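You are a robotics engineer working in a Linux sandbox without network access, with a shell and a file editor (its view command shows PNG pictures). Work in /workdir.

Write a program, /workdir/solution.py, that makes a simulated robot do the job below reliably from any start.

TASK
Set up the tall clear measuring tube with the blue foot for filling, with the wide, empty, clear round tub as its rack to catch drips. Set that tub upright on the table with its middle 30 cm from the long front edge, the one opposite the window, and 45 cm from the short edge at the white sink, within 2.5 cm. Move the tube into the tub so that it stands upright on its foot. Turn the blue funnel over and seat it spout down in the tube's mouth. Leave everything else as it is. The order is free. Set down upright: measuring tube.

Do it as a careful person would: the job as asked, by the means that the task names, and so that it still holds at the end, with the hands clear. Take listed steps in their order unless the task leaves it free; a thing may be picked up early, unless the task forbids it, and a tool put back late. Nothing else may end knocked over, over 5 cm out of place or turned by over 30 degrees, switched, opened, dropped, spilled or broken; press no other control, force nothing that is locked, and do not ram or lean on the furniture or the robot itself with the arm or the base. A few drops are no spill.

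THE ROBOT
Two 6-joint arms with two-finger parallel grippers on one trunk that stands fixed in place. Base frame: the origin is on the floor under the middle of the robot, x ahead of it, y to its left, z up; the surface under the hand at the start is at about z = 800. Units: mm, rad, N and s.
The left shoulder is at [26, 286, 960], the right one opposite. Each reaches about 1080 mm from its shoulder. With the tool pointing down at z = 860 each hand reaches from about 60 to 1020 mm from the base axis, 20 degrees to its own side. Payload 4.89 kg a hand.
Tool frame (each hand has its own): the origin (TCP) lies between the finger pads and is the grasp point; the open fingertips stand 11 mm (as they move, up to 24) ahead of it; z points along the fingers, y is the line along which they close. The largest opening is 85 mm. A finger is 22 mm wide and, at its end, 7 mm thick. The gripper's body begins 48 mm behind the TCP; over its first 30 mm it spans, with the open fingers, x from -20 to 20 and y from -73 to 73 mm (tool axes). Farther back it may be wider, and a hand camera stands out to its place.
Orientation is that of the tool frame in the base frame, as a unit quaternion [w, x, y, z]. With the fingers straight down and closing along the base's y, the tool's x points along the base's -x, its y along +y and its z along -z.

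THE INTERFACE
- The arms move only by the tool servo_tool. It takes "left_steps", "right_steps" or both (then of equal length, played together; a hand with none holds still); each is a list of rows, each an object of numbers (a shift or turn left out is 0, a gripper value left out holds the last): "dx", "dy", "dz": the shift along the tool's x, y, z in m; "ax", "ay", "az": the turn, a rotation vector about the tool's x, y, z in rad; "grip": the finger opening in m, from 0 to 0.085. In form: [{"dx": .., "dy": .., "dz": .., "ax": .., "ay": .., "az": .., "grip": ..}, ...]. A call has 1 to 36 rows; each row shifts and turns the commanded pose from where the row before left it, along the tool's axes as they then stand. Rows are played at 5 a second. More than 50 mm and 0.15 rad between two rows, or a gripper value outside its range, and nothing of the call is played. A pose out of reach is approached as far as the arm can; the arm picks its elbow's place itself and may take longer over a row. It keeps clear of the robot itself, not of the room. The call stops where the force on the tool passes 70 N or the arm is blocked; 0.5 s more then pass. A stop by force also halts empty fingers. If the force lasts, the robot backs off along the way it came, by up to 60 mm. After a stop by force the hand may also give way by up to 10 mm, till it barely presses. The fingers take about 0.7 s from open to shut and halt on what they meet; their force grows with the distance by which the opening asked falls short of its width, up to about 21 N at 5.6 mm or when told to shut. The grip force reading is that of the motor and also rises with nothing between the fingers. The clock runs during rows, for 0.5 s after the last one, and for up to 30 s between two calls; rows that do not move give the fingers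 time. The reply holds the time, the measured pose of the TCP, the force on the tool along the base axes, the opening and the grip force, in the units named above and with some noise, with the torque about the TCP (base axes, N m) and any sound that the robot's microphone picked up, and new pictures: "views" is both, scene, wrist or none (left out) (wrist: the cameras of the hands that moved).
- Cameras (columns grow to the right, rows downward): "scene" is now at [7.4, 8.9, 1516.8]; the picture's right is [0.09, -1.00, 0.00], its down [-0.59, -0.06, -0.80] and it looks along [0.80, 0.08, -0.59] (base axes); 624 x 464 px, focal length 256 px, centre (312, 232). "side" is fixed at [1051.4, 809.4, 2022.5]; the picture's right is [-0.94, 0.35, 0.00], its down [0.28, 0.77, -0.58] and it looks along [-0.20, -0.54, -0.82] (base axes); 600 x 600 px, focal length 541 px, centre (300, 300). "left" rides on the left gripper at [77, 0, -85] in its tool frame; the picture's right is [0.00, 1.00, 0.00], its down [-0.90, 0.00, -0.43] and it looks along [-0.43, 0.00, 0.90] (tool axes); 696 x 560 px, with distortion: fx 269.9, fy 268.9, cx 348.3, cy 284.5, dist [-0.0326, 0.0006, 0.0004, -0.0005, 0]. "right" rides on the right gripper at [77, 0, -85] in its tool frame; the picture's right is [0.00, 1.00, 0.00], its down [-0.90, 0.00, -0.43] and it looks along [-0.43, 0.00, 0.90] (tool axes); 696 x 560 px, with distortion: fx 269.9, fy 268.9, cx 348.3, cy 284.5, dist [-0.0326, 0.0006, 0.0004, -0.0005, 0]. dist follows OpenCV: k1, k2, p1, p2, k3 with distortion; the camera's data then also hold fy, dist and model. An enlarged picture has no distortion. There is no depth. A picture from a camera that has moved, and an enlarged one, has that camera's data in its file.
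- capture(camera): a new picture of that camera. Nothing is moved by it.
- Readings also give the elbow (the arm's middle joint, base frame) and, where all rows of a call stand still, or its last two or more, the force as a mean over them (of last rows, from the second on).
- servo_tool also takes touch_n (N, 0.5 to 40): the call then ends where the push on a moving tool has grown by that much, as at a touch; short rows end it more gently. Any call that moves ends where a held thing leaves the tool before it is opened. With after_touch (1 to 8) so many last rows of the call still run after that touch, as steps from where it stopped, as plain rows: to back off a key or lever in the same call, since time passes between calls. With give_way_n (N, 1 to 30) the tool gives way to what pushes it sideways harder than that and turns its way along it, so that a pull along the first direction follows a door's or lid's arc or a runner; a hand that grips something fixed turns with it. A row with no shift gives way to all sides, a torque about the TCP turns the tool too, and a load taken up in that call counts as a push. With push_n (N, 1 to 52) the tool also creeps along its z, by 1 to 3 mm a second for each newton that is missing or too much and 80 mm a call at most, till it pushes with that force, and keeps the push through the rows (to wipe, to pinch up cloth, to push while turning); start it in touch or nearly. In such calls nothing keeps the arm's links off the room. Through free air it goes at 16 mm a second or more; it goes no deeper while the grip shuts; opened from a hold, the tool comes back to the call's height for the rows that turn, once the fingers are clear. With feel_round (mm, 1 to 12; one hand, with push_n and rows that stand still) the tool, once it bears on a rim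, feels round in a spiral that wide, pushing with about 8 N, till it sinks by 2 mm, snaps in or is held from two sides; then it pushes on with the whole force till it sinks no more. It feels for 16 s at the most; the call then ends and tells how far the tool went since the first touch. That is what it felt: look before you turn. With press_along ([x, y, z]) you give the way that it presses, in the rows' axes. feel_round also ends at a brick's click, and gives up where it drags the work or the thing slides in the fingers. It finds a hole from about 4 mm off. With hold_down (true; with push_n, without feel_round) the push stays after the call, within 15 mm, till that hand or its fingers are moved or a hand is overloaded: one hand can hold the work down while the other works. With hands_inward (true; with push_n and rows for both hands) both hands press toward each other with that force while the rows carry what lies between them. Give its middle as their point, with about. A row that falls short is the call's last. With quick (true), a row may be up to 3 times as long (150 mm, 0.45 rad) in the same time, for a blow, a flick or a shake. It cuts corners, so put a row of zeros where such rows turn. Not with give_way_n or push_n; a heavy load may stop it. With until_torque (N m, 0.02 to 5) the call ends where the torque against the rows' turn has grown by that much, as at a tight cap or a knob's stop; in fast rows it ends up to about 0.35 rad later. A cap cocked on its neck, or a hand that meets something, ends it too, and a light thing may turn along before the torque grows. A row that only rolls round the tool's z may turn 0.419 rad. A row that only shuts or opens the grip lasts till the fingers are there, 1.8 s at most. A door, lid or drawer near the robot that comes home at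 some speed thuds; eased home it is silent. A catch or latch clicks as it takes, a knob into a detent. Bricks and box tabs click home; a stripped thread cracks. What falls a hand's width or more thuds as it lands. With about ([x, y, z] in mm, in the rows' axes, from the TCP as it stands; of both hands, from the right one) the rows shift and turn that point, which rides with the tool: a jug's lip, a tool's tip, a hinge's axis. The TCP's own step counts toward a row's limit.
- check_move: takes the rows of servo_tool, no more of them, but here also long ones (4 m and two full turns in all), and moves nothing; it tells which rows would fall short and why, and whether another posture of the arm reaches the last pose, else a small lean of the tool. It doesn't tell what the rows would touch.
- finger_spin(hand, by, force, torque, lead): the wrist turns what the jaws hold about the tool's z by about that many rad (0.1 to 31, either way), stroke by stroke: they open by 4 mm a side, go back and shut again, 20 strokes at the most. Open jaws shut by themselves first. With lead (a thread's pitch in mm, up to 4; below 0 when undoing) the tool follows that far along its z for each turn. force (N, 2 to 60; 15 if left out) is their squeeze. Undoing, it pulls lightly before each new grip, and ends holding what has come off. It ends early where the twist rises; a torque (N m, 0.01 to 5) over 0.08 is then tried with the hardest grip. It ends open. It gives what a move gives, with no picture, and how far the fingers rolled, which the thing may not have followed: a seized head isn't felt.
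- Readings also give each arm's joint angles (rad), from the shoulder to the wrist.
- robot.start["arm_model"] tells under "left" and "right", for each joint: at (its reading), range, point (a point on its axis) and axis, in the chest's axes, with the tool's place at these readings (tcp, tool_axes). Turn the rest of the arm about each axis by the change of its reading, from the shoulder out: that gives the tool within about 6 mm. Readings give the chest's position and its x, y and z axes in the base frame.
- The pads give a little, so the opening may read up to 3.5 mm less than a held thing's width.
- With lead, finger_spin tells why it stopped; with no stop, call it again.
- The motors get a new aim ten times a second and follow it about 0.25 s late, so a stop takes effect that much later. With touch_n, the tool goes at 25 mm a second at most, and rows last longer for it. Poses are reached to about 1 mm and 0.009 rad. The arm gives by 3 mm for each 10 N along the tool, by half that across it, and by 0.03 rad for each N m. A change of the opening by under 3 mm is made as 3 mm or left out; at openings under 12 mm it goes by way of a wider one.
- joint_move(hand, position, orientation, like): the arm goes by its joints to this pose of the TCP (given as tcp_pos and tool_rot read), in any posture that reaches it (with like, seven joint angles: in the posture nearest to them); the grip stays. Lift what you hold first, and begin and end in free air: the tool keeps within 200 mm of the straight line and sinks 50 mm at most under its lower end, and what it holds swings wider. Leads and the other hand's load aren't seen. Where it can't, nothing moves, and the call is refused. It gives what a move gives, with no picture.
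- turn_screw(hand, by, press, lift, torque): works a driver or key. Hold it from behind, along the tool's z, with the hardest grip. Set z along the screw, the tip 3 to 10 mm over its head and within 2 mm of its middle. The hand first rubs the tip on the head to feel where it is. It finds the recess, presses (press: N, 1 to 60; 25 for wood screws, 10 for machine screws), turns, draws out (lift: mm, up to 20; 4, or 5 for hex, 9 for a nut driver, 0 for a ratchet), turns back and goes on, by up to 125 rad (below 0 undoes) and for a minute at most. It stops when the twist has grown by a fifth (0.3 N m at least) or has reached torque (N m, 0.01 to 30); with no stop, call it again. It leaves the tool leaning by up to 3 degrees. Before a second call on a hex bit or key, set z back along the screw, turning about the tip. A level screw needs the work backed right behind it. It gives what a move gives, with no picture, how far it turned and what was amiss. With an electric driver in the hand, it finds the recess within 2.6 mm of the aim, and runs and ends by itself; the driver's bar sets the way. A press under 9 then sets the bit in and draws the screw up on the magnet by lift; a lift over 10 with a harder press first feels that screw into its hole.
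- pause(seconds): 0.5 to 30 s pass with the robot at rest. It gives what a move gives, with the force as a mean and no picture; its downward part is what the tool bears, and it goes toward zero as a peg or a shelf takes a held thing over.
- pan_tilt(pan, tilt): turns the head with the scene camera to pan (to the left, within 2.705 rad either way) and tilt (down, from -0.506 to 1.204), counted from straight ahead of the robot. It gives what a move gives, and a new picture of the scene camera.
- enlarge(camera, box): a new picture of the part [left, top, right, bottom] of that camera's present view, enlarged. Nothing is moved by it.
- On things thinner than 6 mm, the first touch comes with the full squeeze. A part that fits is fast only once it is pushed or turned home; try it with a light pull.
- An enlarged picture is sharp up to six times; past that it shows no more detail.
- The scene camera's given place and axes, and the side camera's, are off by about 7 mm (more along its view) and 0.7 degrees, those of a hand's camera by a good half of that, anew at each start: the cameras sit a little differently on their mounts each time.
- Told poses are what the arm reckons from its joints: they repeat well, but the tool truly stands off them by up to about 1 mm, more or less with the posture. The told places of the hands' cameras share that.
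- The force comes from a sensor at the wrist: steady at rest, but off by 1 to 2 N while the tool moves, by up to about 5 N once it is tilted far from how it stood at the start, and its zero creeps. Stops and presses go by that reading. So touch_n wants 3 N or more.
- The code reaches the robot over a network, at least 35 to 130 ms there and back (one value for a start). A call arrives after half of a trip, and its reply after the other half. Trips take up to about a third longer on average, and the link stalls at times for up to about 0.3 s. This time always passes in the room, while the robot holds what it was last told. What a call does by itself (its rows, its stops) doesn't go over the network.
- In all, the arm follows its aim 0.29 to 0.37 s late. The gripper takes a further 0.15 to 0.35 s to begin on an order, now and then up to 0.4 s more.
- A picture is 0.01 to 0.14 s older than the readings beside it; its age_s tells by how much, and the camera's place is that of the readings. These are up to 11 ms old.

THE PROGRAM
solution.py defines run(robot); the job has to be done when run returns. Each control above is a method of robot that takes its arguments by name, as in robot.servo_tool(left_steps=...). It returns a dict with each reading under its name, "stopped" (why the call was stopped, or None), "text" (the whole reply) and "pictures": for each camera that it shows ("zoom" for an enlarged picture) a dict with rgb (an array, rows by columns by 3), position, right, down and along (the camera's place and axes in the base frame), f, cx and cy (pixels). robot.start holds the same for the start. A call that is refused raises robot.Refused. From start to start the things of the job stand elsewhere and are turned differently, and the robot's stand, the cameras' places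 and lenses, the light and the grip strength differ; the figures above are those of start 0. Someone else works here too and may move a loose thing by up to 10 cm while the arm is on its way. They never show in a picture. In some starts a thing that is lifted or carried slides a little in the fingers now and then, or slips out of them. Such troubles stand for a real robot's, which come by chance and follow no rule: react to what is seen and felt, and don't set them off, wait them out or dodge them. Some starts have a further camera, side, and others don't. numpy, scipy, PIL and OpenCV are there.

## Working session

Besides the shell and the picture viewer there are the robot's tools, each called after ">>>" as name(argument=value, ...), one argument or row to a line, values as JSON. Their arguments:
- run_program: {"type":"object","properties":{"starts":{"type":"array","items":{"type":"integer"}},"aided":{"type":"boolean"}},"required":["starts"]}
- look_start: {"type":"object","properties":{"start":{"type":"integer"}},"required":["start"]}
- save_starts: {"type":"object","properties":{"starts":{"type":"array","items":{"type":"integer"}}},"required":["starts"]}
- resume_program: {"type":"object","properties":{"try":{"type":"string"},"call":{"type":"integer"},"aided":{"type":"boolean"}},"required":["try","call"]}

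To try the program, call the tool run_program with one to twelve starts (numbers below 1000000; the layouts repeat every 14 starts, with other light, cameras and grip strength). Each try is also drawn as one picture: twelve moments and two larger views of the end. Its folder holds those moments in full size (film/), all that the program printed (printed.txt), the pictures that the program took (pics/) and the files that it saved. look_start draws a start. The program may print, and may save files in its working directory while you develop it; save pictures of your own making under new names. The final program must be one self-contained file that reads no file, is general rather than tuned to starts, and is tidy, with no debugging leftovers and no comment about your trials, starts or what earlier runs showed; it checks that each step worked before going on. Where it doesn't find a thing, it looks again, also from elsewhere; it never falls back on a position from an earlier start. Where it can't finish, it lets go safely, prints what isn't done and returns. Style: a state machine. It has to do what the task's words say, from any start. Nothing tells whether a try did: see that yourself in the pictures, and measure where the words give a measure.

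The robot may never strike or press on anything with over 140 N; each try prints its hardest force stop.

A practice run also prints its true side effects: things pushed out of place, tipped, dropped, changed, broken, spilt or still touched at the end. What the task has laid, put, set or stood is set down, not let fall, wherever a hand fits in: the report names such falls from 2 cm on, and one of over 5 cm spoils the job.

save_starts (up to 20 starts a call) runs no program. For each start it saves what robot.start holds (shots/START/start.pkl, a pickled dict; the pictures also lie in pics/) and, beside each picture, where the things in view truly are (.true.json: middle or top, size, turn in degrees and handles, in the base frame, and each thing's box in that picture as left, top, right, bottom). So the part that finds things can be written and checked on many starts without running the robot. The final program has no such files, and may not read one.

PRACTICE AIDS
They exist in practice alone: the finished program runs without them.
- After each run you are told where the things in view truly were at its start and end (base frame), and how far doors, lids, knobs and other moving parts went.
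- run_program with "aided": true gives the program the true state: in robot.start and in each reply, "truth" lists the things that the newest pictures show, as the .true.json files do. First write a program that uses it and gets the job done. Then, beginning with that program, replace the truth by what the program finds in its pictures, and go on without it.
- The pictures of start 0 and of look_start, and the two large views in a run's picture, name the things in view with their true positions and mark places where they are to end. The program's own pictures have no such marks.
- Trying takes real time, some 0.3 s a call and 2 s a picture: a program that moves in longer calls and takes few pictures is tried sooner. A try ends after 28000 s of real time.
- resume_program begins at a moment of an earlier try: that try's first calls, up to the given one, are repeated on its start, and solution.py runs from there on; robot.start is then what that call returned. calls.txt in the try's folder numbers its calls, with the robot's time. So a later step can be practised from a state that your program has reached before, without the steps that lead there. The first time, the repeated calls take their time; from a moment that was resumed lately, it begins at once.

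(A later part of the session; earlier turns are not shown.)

View /workdir/dev/o.png

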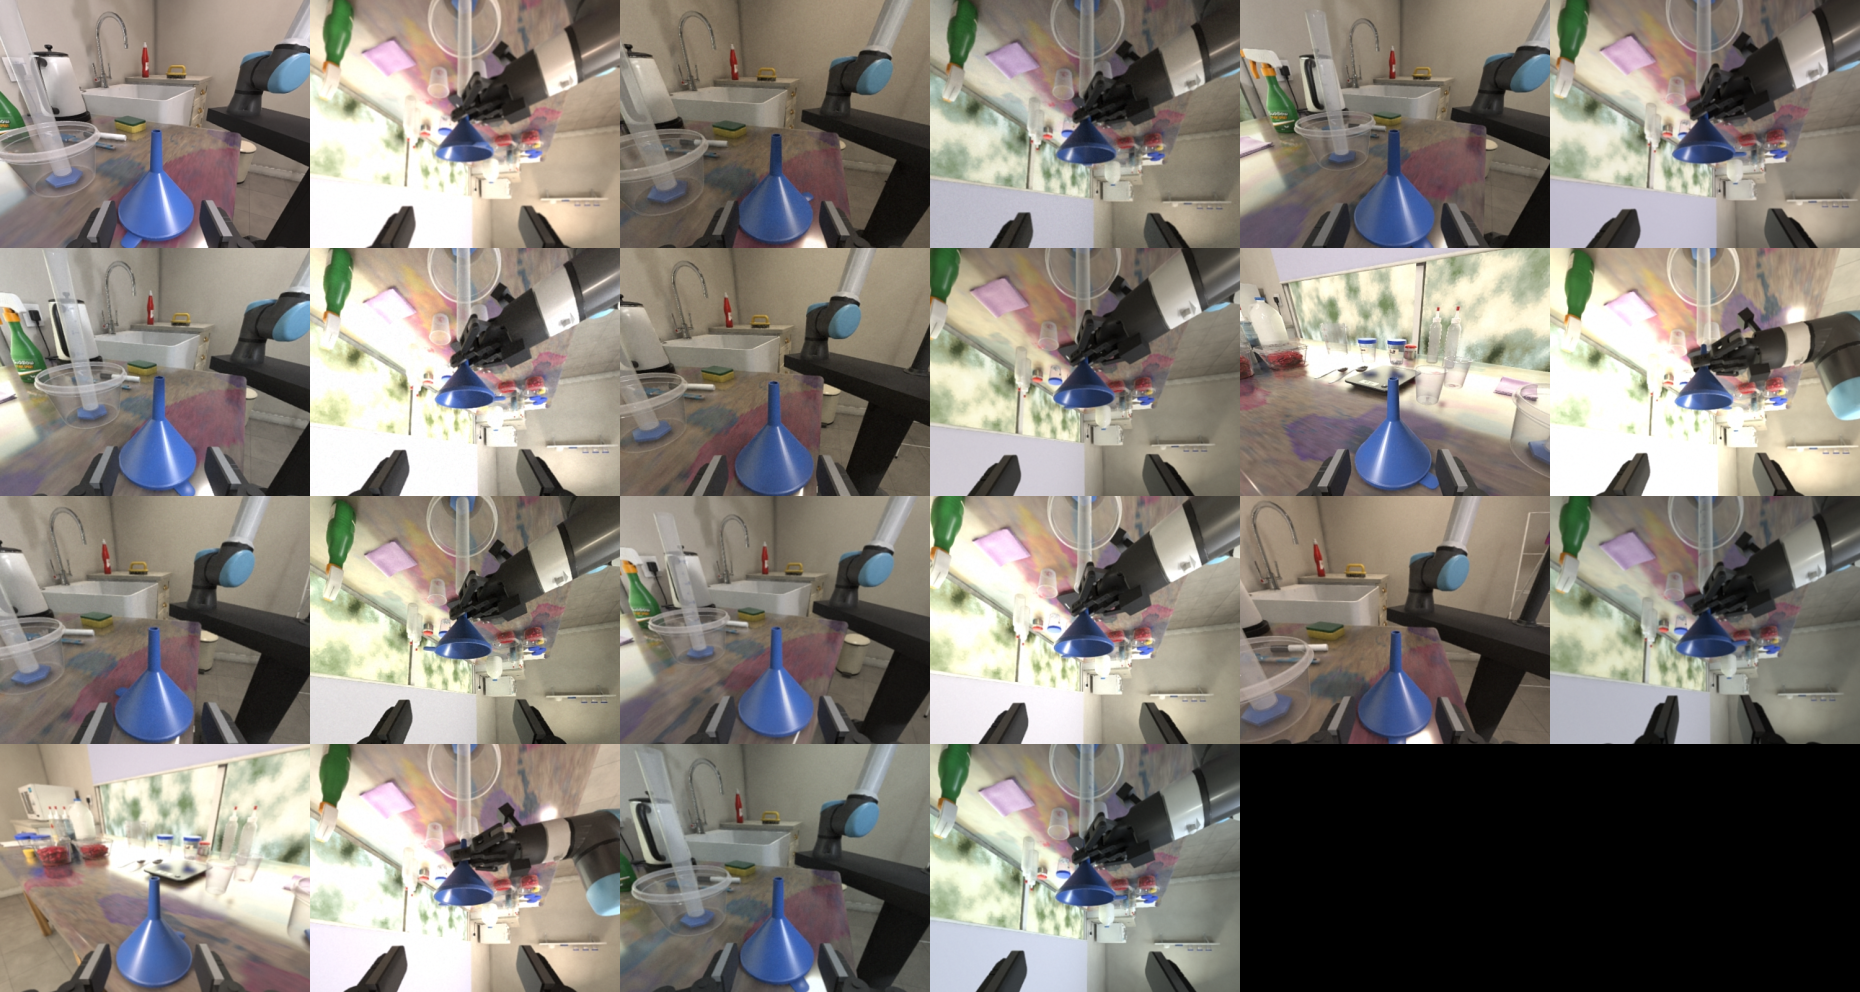

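```bash
cd /workdir; ls; wc -l src/* dev/*.py; cat src/00_head.py src/10_geometry.py src/20_things.py
```

```text
dev
pics
runs
shots
solution.py
src
start0
   16 src/00_head.py
   89 src/10_geometry.py
   77 src/20_things.py
  193 src/30_arm.py
  135 src/40_plan.py
   84 src/50_view.py
   76 src/55_table.py
   83 dev/aid1.py
   43 dev/e1.py
   29 dev/e2.py
   33 dev/kin.py
   32 dev/lib.py
   19 dev/meas.py
   11 dev/mont.py
   51 dev/mv.py
   11 dev/summ.py
   19 dev/t1.py
   15 dev/t2.py
   17 dev/t3.py
    8 dev/t4.py
   17 dev/t5.py
   25 dev/t6.py
    8 dev/t7.py
   27 dev/tab.py
 1118 total
"""Set up the measuring tube for filling: tub at its place, tube in the tub, funnel in the tube.

Lengths are in mm and angles in rad, in the robot's base frame unless said otherwise.
"""
import itertools
from collections import namedtuple
from enum import Enum, auto
from functools import cached_property

import cv2
import numpy as np
from scipy.optimize import least_squares, minimize
from scipy.spatial.distance import cdist
from scipy.spatial.transform import Rotation

rad = np.radians


# ---------------------------------------------------------------- geometry

UP = np.array([0.0, 0.0, 1.0])


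def unit(vector):
    return np.asarray(vector, float) / np.linalg.norm(vector)


def level(angle):
    """The level unit vector with this heading."""
    return np.array([np.cos(angle), np.sin(angle), 0.0])


def turn(rotation_vector):
    return cv2.Rodrigues(np.asarray(rotation_vector, float))[0]


def turn_between(first, second):
    """The rotation vector from one pose to another, in the axes of the first."""
    return Rotation.from_matrix(first[:3, :3].T @ second[:3, :3]).as_rotvec()


def make_pose(axes=np.eye(3), position=(0, 0, 0)):
    pose = np.eye(4)
    pose[:3, :3], pose[:3, 3] = axes, position
    return pose


def axis_pose(position, axis=UP):
    """The pose of a round thing whose own z runs along axis."""
    axis = unit(axis)
    x = unit(np.cross([0, 1, 0] if abs(axis[1]) < 0.9 else [1, 0, 0], axis))
    return make_pose(np.column_stack([x, np.cross(axis, x), axis]), position)


def tool_axes(heading, pitch, camera_up=False):
    """Tool axes for fingers that point along heading, pitched down, and close level."""
    z = level(heading) * np.cos(pitch) - UP * np.sin(pitch)
    y = level(heading + np.pi / 2) * (-1 if camera_up else 1)
    return np.column_stack([np.cross(y, z), y, z])


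def shifted(pose, shift):
    return make_pose(pose[:3, :3], pose[:3, 3] + shift)


def backed(pose, distance):
    return shifted(pose, -distance * pose[:3, 2])


def spun(pose, angle):
    return pose @ make_pose(turn(UP * angle))


def apply(pose, points):
    return np.asarray(points, float) @ pose[:3, :3].T + pose[:3, 3]


def angle_between(first, second):
    return float(np.arccos(np.clip(unit(first) @ unit(second), -1, 1)))


def level_distance(first, second):
    return float(np.linalg.norm(np.asarray(first)[:2] - np.asarray(second)[:2]))


def ring(radius, height, count=24):
    angles = np.arange(count) * 2 * np.pi / count
    return np.column_stack([radius * np.cos(angles), radius * np.sin(angles),
                            np.full(count, float(height))])


def balls(*groups):
    """Rows of x, y, z, radius, from pairs of points and their radius."""
    return np.vstack([np.column_stack([np.atleast_2d(points), np.full(len(np.atleast_2d(points)), radius)])
                      for points, radius in groups]).astype(float)


def moved_balls(pose, group):
    return np.column_stack([apply(pose, group[:, :3]), group[:, 3]])


def gap_between(first, second):
    if len(first) == 0 or len(second) == 0:
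        return np.inf
    return float((cdist(first[:, :3], second[:, :3]) - first[:, 3:] - second[:, 3]).min())


# ---------------------------------------------------------------- the three things
# Each has its own frame: z is its axis, and the origin lies on the face that it first stands on.

TABLE_Z = 800.0
GOAL_FROM_SINK_EDGE, GOAL_FROM_FRONT_EDGE = 450.0, 300.0
HEADINGS = rad(np.arange(0, 360, 10))


class Tub:
    name = "tub"
    floor = 4.0
    opening, held_widths = 44.0, (5.0, 24.0)
    lift = 140.0
    bulk = balls((ring(72, 82, 20), 13), (ring(60, 50, 14), 14), (ring(44, 14, 12), 14))

    @staticmethod
    def grasps():
        """Pinches of the rim from above, the pads along the sloping wall, with their costs."""
        slope = rad(8)
        for angle, side, lean in itertools.product(HEADINGS, (1, -1), rad([0, -18, 18, -35, 35])):
            out = level(angle)
            z = -np.cos(slope) * UP - np.sin(slope) * out
            y = side * (np.cos(slope) * out - np.sin(slope) * UP)
            axes = np.column_stack([np.cross(y, z), y, z]) @ turn([0, lean, 0])
            yield make_pose(axes, 74 * out + 80 * UP), 1.5 * abs(lean)


class Tube:
    name = "tube"
    height = 250.0
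    opening, held_widths = 80.0, (24.0, 36.0)
    lift = 140.0
    bulk = balls((np.outer(np.arange(20, 241, 20), UP), 17), (ring(22, 11, 6), 11))

    @staticmethod
    def grasps():
        """Grips just under the mouth, slanting down so that the hand's camera sees the foot."""
        for angle, (pitch, cost), camera_up in itertools.product(
                HEADINGS, ((60, 0.0), (45, 0.5), (30, 1.0)), (False, True)):
            yield make_pose(tool_axes(angle, rad(pitch), camera_up), 220 * UP), cost + 2 * camera_up


class Funnel:
    name = "funnel"
    height = 125.0
    opening, held_widths = 64.0, (9.0, 26.0)
    lift = 140.0
    bulk = balls((ring(50, 12, 14), 12), (ring(26, 32, 8), 14), ((0, 0, 52), 18),
                 (np.outer([75, 90, 105, 118], UP), 9))

    @staticmethod
    def grasps():
        """Grips across the root of the spout, with the hand's camera on the side of the tip."""
        for angle in HEADINGS:
            yield make_pose(tool_axes(angle, rad(8), True), 85 * UP), 0.0


class Table:
    """The table's corner at the sink, and the directions of the front and the sink edge from it."""

    def __init__(self, corner, heading):
        self.corner = np.array([corner[0], corner[1], TABLE_Z])
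        self.heading = heading
        self.along, self.inward = level(heading), level(heading - np.pi / 2)

    def point(self, along, inward):
        return self.corner + np.multiply.outer(along, self.along) + np.multiply.outer(inward, self.inward)

    def coordinates(self, points):
        offset = np.asarray(points) - self.corner
        return offset @ self.along, offset @ self.inward

    @property
    def goal(self):
        return self.point(GOAL_FROM_SINK_EDGE, GOAL_FROM_FRONT_EDGE)
```

```bash
cd /workdir; cat src/30_arm.py src/40_plan.py
```

```text
# ---------------------------------------------------------------- the arms

class Trouble(Exception):
    """A step did not go as planned; the job looks again and decides anew."""


class Link:
    """The robot, with its latest readings."""

    def __init__(self, robot):
        self.robot = robot
        self.readings = dict(robot.start)

    def call(self, control, **arguments):
        try:
            reply = getattr(self.robot, control)(**arguments)
        except self.robot.Refused as refusal:
            raise Trouble(f"{control} was refused: {refusal}") from refusal
        self.readings.update(reply)
        return reply


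class Arm:
    """One arm: its kinematics, its bulk and its moves.

    The wrist has two postures. The plain one reaches farthest with the fingers down; the
    flipped one carries the wrist above the hand, so that level fingers get near the table.
    """

    MOVING = [0, 1, 3, 4, 5, 6]
    HAND = balls(([(0, y, -58) for y in (-55, -28, 0, 28, 55)], 22),
                 ([(0, 0, z) for z in (-100, -135, -170, -205)], 44),
                 ((0, 0, -242), 52), ((85, 0, -95), 26), ((-48, 0, -90), 28))
    CAMERA = np.array([77.0, 0.0, -85.0])

    def __init__(self, link, name):
        self.link, self.name = link, name
        self.side = 1 if name == "left" else -1
        model = link.readings["arm_model"][name]
        points = np.array(model["point"])[self.MOVING]
        across = unit(model["axis"][1])
        self.limits = np.array(model["range"])[self.MOVING]
        self.base = points[0] + link.readings["chest position"]
        self.upper = np.linalg.norm(np.cross(points[2] - points[1], across))
        self.fore = np.linalg.norm(points[3] - points[2])
        self.offset = abs((points[4] - points[0]) @ across)
        self.wrist = abs((points[5] - points[4]) @ unit(model["axis"][5]))
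        self.hand = abs((np.array(model["tcp"]) - points[4]) @ unit(model["axis"][6]))

    # -- readings

    @property
    def pose(self):
        w, x, y, z = self.link.readings[f"{self.name}_tool_rot"]
        return make_pose(Rotation.from_quat([x, y, z, w]).as_matrix(),
                         self.link.readings[f"{self.name}_tcp_pos"])

    @property
    def joints(self):
        return np.array(self.link.readings[f"{self.name}_joint angles"])[self.MOVING]

    @property
    def flipped(self):
        return bool(self.joints[4] < 0)

    @property
    def opening(self):
        return self.link.readings[f"{self.name}_width"]

    # -- kinematics

    def forward(self, q):
        """The tool's pose, the elbow and the forearm's end at these joint angles."""
        ahead = level(-self.side * q[0])
        inward = -self.side * np.array([-ahead[1], ahead[0], 0.0])
        elbow = self.base + self.upper * (np.sin(q[1]) * ahead + np.cos(q[1]) * UP)
        end = elbow + self.fore * (np.sin(q[1] + q[2]) * ahead + np.cos(q[1] + q[2]) * UP)
        pitch = q[1] + q[2] - q[3]
        swivel = np.cos(pitch) * ahead - np.sin(pitch) * UP
        z = np.cos(q[4]) * inward - np.sin(q[4]) * (np.sin(pitch) * ahead + np.cos(pitch) * UP)
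        axes = np.column_stack([-swivel, np.cross(swivel, z), z]) @ turn(-self.side * q[5] * UP)
        tcp = end + self.offset * inward + self.wrist * swivel + self.hand * z
        return make_pose(axes, tcp), elbow, end

    def solve(self, pose, flipped):
        """Joint angles for a tool pose, or None if it lies at or past the arm's limits."""
        x, z = pose[:3, 0], pose[:3, 2]
        centre = pose[:3, 3] - self.hand * z - self.base
        distance = np.hypot(centre[0], centre[1])
        if distance < self.offset + 60:
            return None
        heading = np.arctan2(centre[1], centre[0]) + self.side * np.arcsin(self.offset / distance)
        ahead = level(heading)
        inward = -self.side * level(heading + np.pi / 2)
        bend = np.arccos(np.clip(z @ inward, -1, 1)) * (-1 if flipped else 1)
        if not 0.35 < abs(bend) < 2.75:
            return None
        pitch = np.arctan2(-(z @ ahead) / np.sin(bend), -z[2] / np.sin(bend))
        swivel = np.cos(pitch) * ahead - np.sin(pitch) * UP
        end = centre - self.wrist * swivel
        out, high = end @ ahead, end[2]
        cosine = (out ** 2 + high ** 2 - self.upper ** 2 - self.fore ** 2) / (2 * self.upper * self.fore)
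        if abs(cosine) > 0.965:
            return None
        elbow = np.arccos(cosine)
        shoulder = np.arctan2(out, high) - np.arctan2(self.fore * np.sin(elbow),
                                                      self.upper + self.fore * cosine)
        wrist = (shoulder + elbow - pitch - self.limits[3, 0]) % (2 * np.pi) + self.limits[3, 0]
        roll = -self.side * np.arctan2(np.cross(x, swivel) @ z, -(swivel @ x))
        q = np.array([-self.side * heading, shoulder, elbow, wrist, bend, roll])
        inside = np.all(q > self.limits[:, 0] + 0.03) and np.all(q < self.limits[:, 1] - 0.03)
        return q if inside else None

    def bulk(self, q, opening):
        """Balls that cover the forearm, the wrist and the hand, and balls for the fingers."""
        pose, elbow, end = self.forward(q)
        centre = pose[:3, 3] - self.hand * pose[:3, 2]
        inward = -self.side * level(np.pi / 2 - self.side * q[0])
        joint = end + self.offset * inward
        arm = balls((np.linspace(elbow, end, 7), 52), (np.linspace(end, joint, 3), 55),
                    ((joint + centre) / 2, 50))
        fingers = balls(([(0, side * (opening / 2 + 5), 4) for side in (-1, 1)], 12),
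                        ([(0, side * (opening / 2 + 12), -24) for side in (-1, 1)], 16))
        return np.vstack([arm, moved_balls(pose, self.HAND)]), moved_balls(pose, fingers)

    # -- moves

    def follow(self, poses, step=45.0, swing=0.13, **options):
        """Play a finely sampled way with a soft start and end. Tell why it stopped, if it did."""
        poses = [self.pose] + list(poses)
        lengths = [max(np.linalg.norm(b[:3, 3] - a[:3, 3]) / step,
                       np.linalg.norm(turn_between(a, b)) / swing, 1e-6)
                   for a, b in zip(poses, poses[1:])]
        marks = np.concatenate([[0], np.cumsum(lengths)])
        count = int(np.ceil(marks[-1])) + 2
        pace = np.minimum(1, np.minimum(np.arange(1, count + 1), np.arange(count, 0, -1)) / 3)
        while pace.sum() < marks[-1]:
            pace = np.insert(pace, len(pace) // 2, 1.0)
        rows, last = [], poses[0]
        for mark in np.cumsum(pace) / pace.sum() * marks[-1]:
            i = min(np.searchsorted(marks, mark, "right") - 1, len(lengths) - 1)
            part = (mark - marks[i]) / lengths[i]
            a, b = poses[i], poses[i + 1]
            here = make_pose(a[:3, :3] @ turn(part * turn_between(a, b)),
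                             a[:3, 3] + part * (b[:3, 3] - a[:3, 3]))
            values = np.concatenate([last[:3, :3].T @ (here[:3, 3] - last[:3, 3]) / 1000,
                                     turn_between(last, here)])
            rows.append(dict(zip(("dx", "dy", "dz", "ax", "ay", "az"), values.tolist())))
            last = here
        for first in range(0, len(rows), 36):
            reply = self.link.call("servo_tool", **{f"{self.name}_steps": rows[first:first + 36]}, **options)
            if reply["stopped"]:
                return reply["stopped"]
        miss = np.linalg.norm(self.pose[:3, 3] - poses[-1][:3, 3])
        if miss > 12 or np.linalg.norm(turn_between(self.pose, poses[-1])) > 0.06:
            return "it fell short of its aim"
        return None

    def go(self, poses, **options):
        stopped = self.follow(poses, **options)
        if stopped:
            raise Trouble(f"the {self.name} arm stopped: {stopped}")

    def glide(self, pose, step=20.0):
        """Go straight to a pose."""
        self.go([pose], step=step, swing=0.08)

    def feel(self, pose, step=2.0):
        """Go slowly and straight toward a pose. Tell whether something was met on the way."""
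        return self.follow([pose], step=step, swing=0.02, touch_n=3.0) is not None

    def grip(self, *openings):
        """Set the fingers to these openings, one after the other."""
        rows = [row for opening in openings for row in ({"grip": opening / 1000}, {})]
        self.link.call("servo_tool", **{f"{self.name}_steps": rows + [{}]})

    def home(self, flipped):
        """A pose high up and off to the arm's own side."""
        if flipped:
            return make_pose(tool_axes(-0.3 * self.side, rad(25), True), (560, 330 * self.side, 1240))
        return make_pose(tool_axes(0, rad(90)), (440, 340 * self.side, 1260))

    def flip(self):
        """From the home pose of one wrist posture to that of the other."""
        flipped = not self.flipped
        pose = self.home(flipped)
        x, y, z, w = Rotation.from_matrix(pose[:3, :3]).as_quat().tolist()
        self.link.call("joint_move", hand=self.name, position=pose[:3, 3].tolist(), orientation=[w, x, y, z],
                       like=np.insert(self.solve(pose, flipped), 2, 0.0).tolist())
        if self.flipped != flipped:
            raise Trouble(f"the {self.name} wrist did not change its posture")


# ---------------------------------------------------------------- planning

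Plan = namedtuple("Plan", "arm flipped tool")
APPROACH = 115.0


class Planner:
    """Chooses grips, viewpoints and ways that keep clear of all that is known."""

    def __init__(self, arms):
        self.arms = arms
        self.table = None
        self.poses = {}

    def obstacles(self, arm, ignore=()):
        groups = [moved_balls(pose, thing.bulk) for thing, pose in self.poses.items() if thing not in ignore]
        for other in self.arms:
            if other is not arm:
                groups.extend(other.bulk(other.joints, other.opening))
        return np.vstack(groups)

    def headroom(self, group):
        """The least gap over the table, and over the other things that stand toward the window."""
        ground = np.full(len(group), TABLE_Z)
        if self.table:
            inward = self.table.coordinates(group[:, :3])[1] + group[:, 3]
            ground += np.interp(inward, [400, 430, 560], [0, 90, 280])
        return float((group[:, 2] - group[:, 3] - ground).min())

    def clearance(self, arm, q, opening, obstacles, load=None):
        body, fingers = arm.bulk(q, opening)
        parts = [body, fingers] + ([] if load is None else [moved_balls(arm.forward(q)[0], load)])
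        group = np.vstack(parts)
        return min(self.headroom(group), gap_between(group, obstacles))

    def strain(self, arm, flipped, poses, opening, obstacles):
        """The cost of going straight through these tool poses, or None if that can't be done."""
        qs = [arm.solve(pose, flipped) for pose in poses]
        if any(q is None for q in qs) or np.abs(np.diff(qs, axis=0)).max(initial=0) > 1.5:
            return None
        gap = np.inf
        for q in qs:
            body, fingers = arm.bulk(q, opening)
            gap = min(gap, self.headroom(body), gap_between(np.vstack([body, fingers]), obstacles))
        if gap < 4:
            return None
        qs = np.array(qs)
        return (max(0, 40 - gap) / 20 + 3 * max(0, 0.9 - qs[:, 2].min()) + 2 * max(0, qs[:, 2].max() - 2.3)
                + 0.4 * np.abs(np.abs(qs[:, 4]) - np.pi / 2).max() ** 2 + 0.08 * np.abs(qs[:, 5]).max())

    def best_put(self, arm, flipped, thing, in_hand, target, ignore=()):
        """The cheapest tool pose that brings a held thing to the target, at any turn about its axis."""
        obstacles = self.obstacles(arm, (thing,) + tuple(ignore))
        options = []
        for angle in HEADINGS:
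            tool = spun(target, angle) @ np.linalg.inv(in_hand)
            above = shifted(tool, UP * (60 if target[2, 2] < 0 else thing.lift))
            cost = self.strain(arm, flipped, [above, tool, backed(tool, APPROACH)], thing.opening, obstacles)
            if cost is not None:
                options.append((cost, tool))
        return min(options, key=lambda option: option[0], default=(None, None))

    def best_grip(self, thing, target, ignore=()):
        """The arm, wrist posture and tool pose with which to take a thing to its target."""
        options = []
        for arm, flipped in itertools.product(self.arms, (False, True)):
            obstacles = self.obstacles(arm, (thing,))
            for grasp, cost in thing.grasps():
                tool = self.poses[thing] @ grasp
                way = [backed(tool, APPROACH), tool, shifted(tool, UP * thing.lift)]
                strain = self.strain(arm, flipped, way, thing.opening, obstacles)
                if strain is not None:
                    options.append((cost + strain + 0.7 * (flipped != arm.flipped), Plan(arm, flipped, tool)))
        best, least, puts = None, np.inf, {}
        for cost, plan in sorted(options, key=lambda option: option[0]):
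            if cost >= least:
                break
            in_hand = np.linalg.inv(plan.tool) @ self.poses[thing]
            kind = (plan.arm, plan.flipped, tuple(in_hand[:3, 2:].round(1).ravel()))
            if kind not in puts:
                puts[kind] = self.best_put(plan.arm, plan.flipped, thing, in_hand, target, ignore)[0]
            if puts[kind] is not None and cost + puts[kind] < least:
                best, least = plan, cost + puts[kind]
        if best is None:
            raise Trouble(f"no hand can take the {thing.name} where it lies")
        return best

    def best_view(self, arm, point, heading, pitch, distance):
        """A tool pose near the wish from which the hand's camera sees the point past the fingers."""
        obstacles, options = self.obstacles(arm), []
        for swing, dip, farther in itertools.product(rad(np.arange(-60, 61, 15)), rad([0, -12, 12, -25, 25]),
                                                     (0, 70, 150, 300)):
            axes = tool_axes(heading + swing, pitch + dip, arm.flipped)
            tool = make_pose(axes, point - (distance + farther) * axes[:, 2] - axes @ arm.CAMERA)
            strain = self.strain(arm, arm.flipped, [tool], 85, obstacles)
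            if strain is not None:
                options.append((strain + 1.5 * abs(swing) + 1.5 * abs(dip) + farther / 150, tool))
        if not options:
            raise Trouble(f"the {arm.name} hand finds no place to look from")
        return min(options, key=lambda option: option[0])[1]

    def travel(self, arm, tool, flipped=None, held=None, in_hand=None):
        """Go through free air to a tool pose, by the shortest of a few ways that is clear."""
        if flipped is not None and flipped != arm.flipped:
            self.travel(arm, arm.home(arm.flipped))
            arm.flip()
        start, end = arm.joints, arm.solve(tool, arm.flipped)
        if end is None:
            raise Trouble(f"the {arm.name} arm can't reach where it should go")
        obstacles = self.obstacles(arm, (held,))
        load = None if held is None else moved_balls(in_hand, held.bulk)

        def clearance(q):
            return self.clearance(arm, q, arm.opening, obstacles, load)

        def beside(pose):
            ways = [shifted(pose, UP * rise) for rise in (80, 160, 260)]
            ways += [shifted(backed(pose, back), UP * rise) for back in (80, 160) for rise in (0, 120, 240)]
            return [[]] + [[q] for q in (arm.solve(way, arm.flipped) for way in ways) if q is not None]

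        home = arm.solve(arm.home(arm.flipped), arm.flipped)
        routes = [np.array([start] + first + middle + last + [end])
                  for first in beside(arm.pose) for middle in ([], [home]) for last in beside(tool)]
        routes.sort(key=lambda route: np.linalg.norm(np.diff(route, axis=0) * [2, 2, 1.5, 1, 1, 0.3], axis=1).sum())
        at_start, at_end = clearance(start) - 3, clearance(end) - 3
        for margin, route in itertools.product((40, 20, 8), routes):
            qs = np.vstack([np.linspace(a, b, int(np.abs(b - a).max() / 0.05) + 2)[1:]
                            for a, b in zip(route, route[1:])])
            if all(clearance(q) >= min(margin, at_start + 80 * np.abs(q - start).max(),
                                       at_end + 80 * np.abs(q - end).max()) for q in qs):
                poses = [arm.forward(q)[0] for q in qs[:-1]] + [tool]
                return arm.go(poses, step=45 if held is None else 32)
        raise Trouble(f"no clear way for the {arm.name} arm")
```

```bash
cd /workdir; cat src/50_view.py src/55_table.py dev/lib.py dev/aid1.py dev/mont.py dev/tab.py
```

```text
# ---------------------------------------------------------------- pictures

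def box(xs, ys, zs):
    return np.array(list(itertools.product(xs, ys, zs)), float)


def gripper_parts(opening):
    """Corner points, in the tool frame, of convex parts that cover the gripper."""
    half = opening / 2
    tip = 25 - 12 * (opening / 85) ** 2
    parts = [box((-24, 24), (-44, 44), (-80, -46))]
    for side in (-1, 1):
        joint = box((-17, 17), (side * half, side * (half + 27)), (tip - 58, tip - 40))
        parts.append(box((-12, 12), (side * half, side * (half + 13)), (tip - 44, tip)))
        parts.append(np.vstack([joint, box((-20, 20), (side * 7, side * 22), (-72, -52))]))
        parts.append(np.vstack([joint, box((-17, 17), (side * 30, side * (56 + half / 2.4)), (-90, -62))]))
    return parts


def fill_hull(mask, pixels, value=1):
    hull = cv2.convexHull(np.round(np.clip(pixels, -4000, 4000) * 16).astype(np.int32))
    cv2.fillConvexPoly(mask, hull, value, cv2.LINE_8, 4)


class View:
    """One picture with its camera, and the part of it that the robot leaves free."""

    def __init__(self, picture, camera, tool=None, opening=85.0, others=()):
        self.camera, self.tool, self.opening, self.others = camera, tool, opening, others
        self.centre = np.array([picture["cx"], picture["cy"]], float)
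        self.focal = np.array([picture["f"], picture.get("fy", picture["f"])], float)
        self.rgb = np.ascontiguousarray(picture["rgb"])
        if picture.get("dist") is not None:
            matrix = np.array([[self.focal[0], 0, self.centre[0] - 0.5],
                               [0, self.focal[1], self.centre[1] - 0.5], [0, 0, 1]])
            self.rgb = cv2.undistort(self.rgb, matrix, np.array(picture["dist"], float))
        axes = np.column_stack([picture[key] for key in ("right", "down", "along")])
        self.told = make_pose(Rotation.from_matrix(axes).as_matrix(), picture["position"])
        self.place(np.zeros(6))
        self.mask(14)

    def place(self, mount):
        """Correct the camera's told place by a shift and a turn in its own axes."""
        self.pose = self.told @ make_pose(turn(mount[3:]), mount[:3])
        self.position = self.pose[:3, 3]

    def mask(self, margin):
        hidden = np.zeros(self.rgb.shape[:2], np.uint8)
        if self.tool is not None:
            for part in gripper_parts(self.opening):
                fill_hull(hidden, self.project(apply(self.tool, part)))
        for ball in self.others:
            if self.depth(ball[:3]) > 2 * ball[3]:
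                fill_hull(hidden, self.project(ball[:3] + ring(1.2 * ball[3], 0, 12) @ self.pose[:3, :3].T))
        hidden[[0, -1]] = hidden[:, [0, -1]] = 1
        self.free = 1 - cv2.dilate(hidden, np.ones((2 * margin + 1,) * 2, np.uint8)).astype(np.float32)

    def depth(self, points):
        return (np.asarray(points) - self.position) @ self.pose[:3, 2]

    def project(self, points):
        local = (np.asarray(points) - self.position) @ self.pose[:3, :3]
        return local[..., :2] / np.maximum(local[..., 2:], 5.0) * self.focal + self.centre - 0.5

    def rays(self, pixels):
        local = (np.asarray(pixels) + 0.5 - self.centre) / self.focal
        return np.concatenate([local, np.ones_like(local[..., :1])], -1) @ self.pose[:3, :3].T

    def on_plane(self, pixels, height):
        rays = self.rays(pixels)
        return self.position + rays * (height - self.position[2]) / np.minimum(rays[..., 2:], -1e-3)

    def sample(self, image, points):
        """The image's values where these points show, and zero outside it."""
        pixels = self.project(points).astype(np.float32)
        pixels[self.depth(points) < 5] = -9
        values = cv2.remap(image, pixels.reshape(-1, pixels.shape[-2], 2), None, cv2.INTER_LINEAR)
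        return values.reshape(pixels.shape[:-1] + image.shape[2:])

    @cached_property
    def log_colour(self):
        return np.log(self.rgb.astype(np.float32) + 8)


# ---------------------------------------------------------------- the table and the cameras' mounts

CELL = 2.5
GRID = np.stack(np.broadcast_arrays(*np.meshgrid(np.arange(190, 1400, CELL), np.arange(-700, 700, CELL)),
                                    TABLE_Z), -1)


def blur(image, sigma):
    return cv2.GaussianBlur(image, (0, 0), sigma)


def top_view(view):
    """The picture's fine pattern as laid on the table's plane, and where it is seen well."""
    colour = view.sample(view.log_colour, GRID)
    steep = np.linalg.norm(GRID - view.position, axis=-1) < 2.1 * (view.position[2] - TABLE_Z)
    return blur(colour, 0.8) - blur(colour, 5), (view.sample(view.free, GRID) > 0.99) & steep


def match_patches(first, second, reach, half=12):
    """Places of patches in one top view, their shifts in the other, and how sharply those are fixed."""
    (pattern, seen), (other, seen_too) = first, second
    size = half + reach
    usable = cv2.erode((seen & seen_too).astype(np.uint8), np.ones((2 * size + 1,) * 2, np.uint8), borderValue=0)
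    for row, column in np.argwhere(usable[::18, ::18]) * 18:
        scores = cv2.matchTemplate(other[row - size:row + size + 1, column - size:column + size + 1],
                                   pattern[row - half:row + half + 1, column - half:column + half + 1],
                                   cv2.TM_CCOEFF_NORMED)
        _, best, _, (x, y) = cv2.minMaxLoc(scores)
        if best < 0.72 or not (0 < x < 2 * reach and 0 < y < 2 * reach):
            continue
        s = scores[y - 1:y + 2, x - 1:x + 2]
        mixed = (s[0, 2] + s[2, 0] - s[0, 0] - s[2, 2]) / 4
        bend = np.array([[2 * best - s[1, 0] - s[1, 2], mixed], [mixed, 2 * best - s[0, 1] - s[2, 1]]])
        if np.linalg.eigvalsh(bend)[0] > 0.006:
            shift = np.linalg.solve(bend, [(s[1, 2] - s[1, 0]) / 2, (s[2, 1] - s[0, 1]) / 2]) + [x - reach, y - reach]
            yield GRID[row, column], np.append(shift * CELL, 0), np.linalg.cholesky(bend / (1.05 - best)).T


def calibrate(views):
    """Find how each camera sits on its mount, so that all views agree on the table's pattern.

    Returns the mounts and the points of the table on which they then agree.
    """
    cameras = sorted({view.camera for view in views})
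    spread = np.tile([4.0] * 3 + [0.008] * 3, len(cameras))

    def place(values):
        mounts = dict(zip(cameras, (values * spread).reshape(-1, 6)))
        for view in views:
            view.place(mounts[view.camera])
        return mounts

    def misfits(values):
        place(values)
        return np.vstack([np.einsum("nij,nj->ni", weights, (a.on_plane(in_a, TABLE_Z) - b.on_plane(in_b, TABLE_Z))[:, :2])
                          for a, b, in_a, in_b, weights in pairs])

    values = np.zeros(len(spread))
    for reach, scales in ((15, (6, 2)), (4, (1, 0.5))):
        place(values)
        tops = [top_view(view) for view in views]
        pairs, places = [], []
        for (a, top_a), (b, top_b) in itertools.combinations(zip(views, tops), 2):
            found = list(match_patches(top_a, top_b, reach))
            if found and np.linalg.norm(a.position - b.position) > 50:
                points, shifts, weights = map(np.array, zip(*found))
                pairs.append((a, b, a.project(points), b.project(points + shifts), weights))
                places.append(points)
        if sum(map(len, places)) < 60:
            raise Trouble("too little of the table's pattern is in view")
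        for scale in scales:
            values = least_squares(lambda v: np.append(misfits(v), 0.3 * v), values, loss="cauchy", f_scale=scale).x
    agreed = np.linalg.norm(misfits(values), axis=1) < 1.0
    return place(values), np.vstack(places)[agreed]
import pickle,sys,time,glob,os
exec(''.join(open(f).read() for f in sorted(glob.glob('/workdir/src/*.py'))))
from PIL import Image
np.set_printoptions(precision=1,suppress=True,linewidth=200)
U=level(np.pi/4); V=level(-np.pi/4)
def load(run):
    log=pickle.load(open(f'{run}/log.pkl','rb'))
    for e in log:
        p=dict(e['pic']); p['rgb']=cv2.imdecode(p['rgb'],1)
        t=e['tools'].get(e['cam'],(None,85))
        e['view']=View(p,e['cam'],t[0],t[1])
    return log
def true_table(e): return Table(np.array(e['truth']['mixing area']['top'])-630*U-530*V,np.pi/4)
def save(ims,cols,name='dev/o.png',scale=1):
    ims=[np.dstack([i]*3) if i.ndim==2 else i for i in ims]
    h=max(i.shape[0] for i in ims); w=max(i.shape[1] for i in ims)
    W=np.zeros((h*((len(ims)+cols-1)//cols),w*cols,3),'u1')
    for k,i in enumerate(ims): W[h*(k//cols):h*(k//cols)+i.shape[0],w*(k%cols):w*(k%cols)+i.shape[1]]=np.clip(i,0,255)
    if scale!=1: W=cv2.resize(W,None,fx=scale,fy=scale,interpolation=cv2.INTER_AREA)
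    Image.fromarray(W).save(name)
RUNS=sorted(glob.glob('runs/009_*')+glob.glob('runs/010_*'),key=lambda r:int(r.split('start')[1]))
NAMES={'clean dye tub':Tub,'measuring cylinder':Tube,'funnel':Funnel}
def loadc(run):
    log=load(run); m=pickle.load(open(run+'/mounts.pkl','rb'))
    for e in log:
        if e['cam'] in m: e['view'].place(m[e['cam']]); e['view'].mask(3)
    return log
def true_base(e,th):
    t=e['truth'][[n for n in NAMES if NAMES[n] is th][0]]; c=np.array(t['centre'])
    if th is Funnel: c=c-10*level(rad(t['yaw']))
    c[2]=(t['foot_top_z'][0]+t['foot_top_z'][1])/2-{Tub:46,Tube:125,Funnel:62.5}[th]
    return c,t
import pickle
np.set_printoptions(precision=1,suppress=True,linewidth=200)
NAMES={'clean dye tub':Tub,'measuring cylinder':Tube,'funnel':Funnel}
import builtins
LOGF=open('trace.txt','w')
def print(*a):
    builtins.print(*a,file=LOGF,flush=True)
    if str(a[0]).startswith(('MOVED','TROUBLE','SLID')): builtins.print(*a)
def run(robot):
    link=Link(robot); L,R=arms=[Arm(link,'left'),Arm(link,'right')]; P=Planner(arms); T={}; log=[]; last=[0]
    def note(r,tag,cam=None):
        for t in r.get('truth') or []:
            old=T.get(t['name']); T[t['name']]=t
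            if t['name'] in NAMES and (old is None or old!=t): print('    ',tag,NAMES[t['name']].name,t['centre'],t['yaw'],'tilt',t['tilt'],t['foot_top_z'])
        for n,th in NAMES.items():
            if n in T:
                t=T[n]; c=np.array(t['centre']); 
                if th is Funnel: c=c-10*level(rad(t['yaw']))
                c[2]=t['foot_top_z'][0]; P.poses[th]=axis_pose(c)
        if cam:
            p=dict(r['pictures'][cam]); p['rgb']=cv2.imencode('.png',p['rgb'])[1]
            log.append(dict(tag=tag,cam=cam,pic=p,truth={k:v for k,v in T.items() if k in NAMES or k=='mixing area'},tools={a.name:(a.pose,a.opening) for a in arms}))
    def look(a,tag):
        n=a if isinstance(a,str) else a.name
        note(link.call('capture',camera=n),tag,n)
    note(robot.start,'start')
    for c in ('left','right','scene'): note(robot.start,'start',c)
    U=level(np.pi/4); V=level(-np.pi/4)
    P.table=Table(np.array(T['mixing area']['top'])-630*U-530*V,np.pi/4); G=P.table.goal; print('goal',G)
    def bearing(a,p): d=p-a.base; return np.arctan2(d[1],d[0])
    try:
        for a,views in ((R,[((150,120),45,80,480),((350,150),-30,65,450),((150,300),70,60,420),((450,200),20,55,400)]),(L,[((500,120),-45,80,480),((850,150),10,60,450),((800,150),-70,65,420),((450,200),-20,55,400)])):
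            for uv,h,pi,dist in views:
                P.travel(a,P.best_view(a,P.table.point(*uv),rad(h),rad(pi),dist)); look(a,'survey')
            P.travel(a,a.home(False))
        for th in (Tub,Tube,Funnel):
            if th is Tub: target=axis_pose(G); ign=()
            elif th is Tube: target=shifted(P.poses[Tub],UP*4); ign=()
            else: target=axis_pose(P.poses[Tube][:3,3]+UP*(250+18+85),-UP); ign=(Tube,)
            for k in range(4):
                plan=P.best_grip(th,target,ign); a=plan.arm; o=R if a is L else L
                print(th.name,a.name,plan.flipped,a.solve(plan.tool,plan.flipped).round(2).tolist())
                before=P.poses[th][:3,3].copy()
                P.travel(a,backed(plan.tool,APPROACH),plan.flipped); a.grip(th.opening); look(a,'pre_'+th.name)
                if level_distance(before,P.poses[th][:3,3])>3: print('MOVED at pre',th.name); continue
                a.glide(backed(plan.tool,55)); look(a,'mid_'+th.name)
                if level_distance(before,P.poses[th][:3,3])>3: print('MOVED at mid',th.name); a.glide(backed(plan.tool,APPROACH)); continue
                a.glide(plan.tool); look(a,'at_'+th.name)
                if level_distance(before,P.poses[th][:3,3])>3: print('MOVED at grasp',th.name); a.glide(backed(plan.tool,APPROACH)); continue
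                break
            in_hand=np.linalg.inv(plan.tool)@P.poses[th]
            a.grip(0); print('width',a.opening)
            def held(tag):
                look(a,tag+'_'+th.name); t=T[[n for n in NAMES if NAMES[n] is th][0]]
                c=apply(np.linalg.inv(a.pose),t['centre']); print('  in hand',tag,c,'tilt',t['tilt'],'w',a.opening)
                if tag!='gripped' and np.linalg.norm(c-last[0])>3: print('SLID',th.name,tag,last[0],c,'tilt',t['tilt'],'w',a.opening)
                last[0]=c
            held('gripped')
            a.glide(shifted(plan.tool,UP*th.lift),15); held('lifted')
            tool=P.best_put(a,a.flipped,th,in_hand,target,ign)[1]
            P.travel(a,shifted(tool,UP*(60 if th is Funnel else th.lift)),held=th,in_hand=in_hand); held('above')
            pt=target[:3,3]+UP*{Tub:100,Tube:180,Funnel:-90}[th]
            if th is not Tub:
                P.travel(o,P.best_view(o,pt,bearing(o,pt),rad(35),380)); look(o,'watch_above_'+th.name)
            if th is Funnel:
                a.glide(shifted(tool,UP*32),10); held('near'); look(o,'watch_near_'+th.name)
                print('touch',a.feel(tool,3)); held('in'); look(o,'watch_in_'+th.name)
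                a.grip(20,24,28,32,36); look(o,'watch_open_'+th.name)
                a.glide(shifted(tool,-UP*38),2); a.grip(70); look(o,'watch_let_'+th.name)
            else:
                a.glide(shifted(tool,UP*20),15); held('near')
                if th is Tube: look(o,'watch_near_'+th.name)
                print('touch',a.feel(shifted(tool,-UP*8)),a.pose[2,3]-tool[2,3]); held('down'); a.grip(th.opening)
            a.glide(backed(a.pose,APPROACH)); look(a,'post_'+th.name)
            if th is not Tub: look(o,'watch_post_'+th.name)
            if th is Funnel:
                pt=G+UP*170; P.travel(a,P.best_view(a,pt,bearing(a,pt),rad(35),420)); look(a,'end')
            else:
                P.travel(a,a.home(a.flipped)); P.travel(o,o.home(o.flipped))
    except Trouble as e:
        print('TROUBLE',e,L.pose[:3,3],R.pose[:3,3],L.opening,R.opening); link.call('pause',seconds=1.5); print(link.readings['text'][-300:])
        for c in ('left','right','scene'): look(c,'trouble')
    pickle.dump(log,open('log.pkl','wb'))
import sys
from PIL import Image,ImageDraw
# usage: mont.py cols scale files...
cols=int(sys.argv[1]); sc=float(sys.argv[2]); fs=sys.argv[3:]
ims=[Image.open(f).convert('RGB') for f in fs]
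w=int(max(i.width for i in ims)*sc); h=int(max(i.height for i in ims)*sc)
W=Image.new('RGB',(w*cols,h*((len(ims)+cols-1)//cols)))
for k,(i,f) in enumerate(zip(ims,fs)):
    i=i.resize((int(i.width*sc),int(i.height*sc)),Image.LANCZOS); ImageDraw.Draw(i).text((4,4),'/'.join(f.split('/')[-3::2]),fill=(255,255,0))
    W.paste(i,(w*(k%cols),h*(k//cols)))
W.save('dev/o.png')
import pickle,json,glob,sys,numpy as np
from PIL import Image
import cv2
u=np.array([1,1])/2**.5; v=np.array([1,-1])/2**.5
def truth(s):
    T={}
    for f in glob.glob(f'shots/{s}/pics/*.true.json'):
        for t in json.load(open(f))['things']: T[t['name']]=t
    return T
def corner(T): return np.array(T['mixing area']['top'][:2])-630*u-530*v
if __name__=='__main__':
  for s in range(14):
    T=truth(s); C=corner(T)
    print(s,C.round(),(C+450*u+300*v).round(),[(n[:7],int((np.array(T[n]['centre'][:2])-C)@u),int((np.array(T[n]['centre'][:2])-C)@v)) for n in ('measuring cylinder','funnel','clean dye tub')])
  out=[]
  for s,cam in ((0,'side'),(10,'side'),(1,'side'),(7,'scene')):
    T=truth(s); C=corner(T)
    p=pickle.load(open(f'shots/{s}/start.pkl','rb'))['pictures'][cam]
    U,V=np.meshgrid(np.arange(-100,1500,2.),np.arange(-100,900,2.))
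    X=np.dstack([C[0]+U*u[0]+V*v[0],C[1]+U*u[1]+V*v[1],U*0+800])-p['position']
    z=X@p['along']
    im=cv2.remap(p['rgb'],(p['cx']+p['f']*(X@p['right'])/z).astype('f4'),(p['cy']+p['f']*(X@p['down'])/z).astype('f4'),1)
    for a in range(0,1500,100): cv2.line(im,((a+100)//2,0),((a+100)//2,500),(255,255,0) if a%500==0 else (120,120,120),1)
    for a in range(0,900,100): cv2.line(im,(0,(a+100)//2),(800,(a+100)//2),(255,255,0) if a%500==0 else (120,120,120),1)
    cv2.circle(im,(275,200),37,(0,255,0),1)
    out.append(im)
  Image.fromarray(np.vstack([np.hstack(out[:2]),np.hstack(out[2:])])).save('dev/o.png')
```

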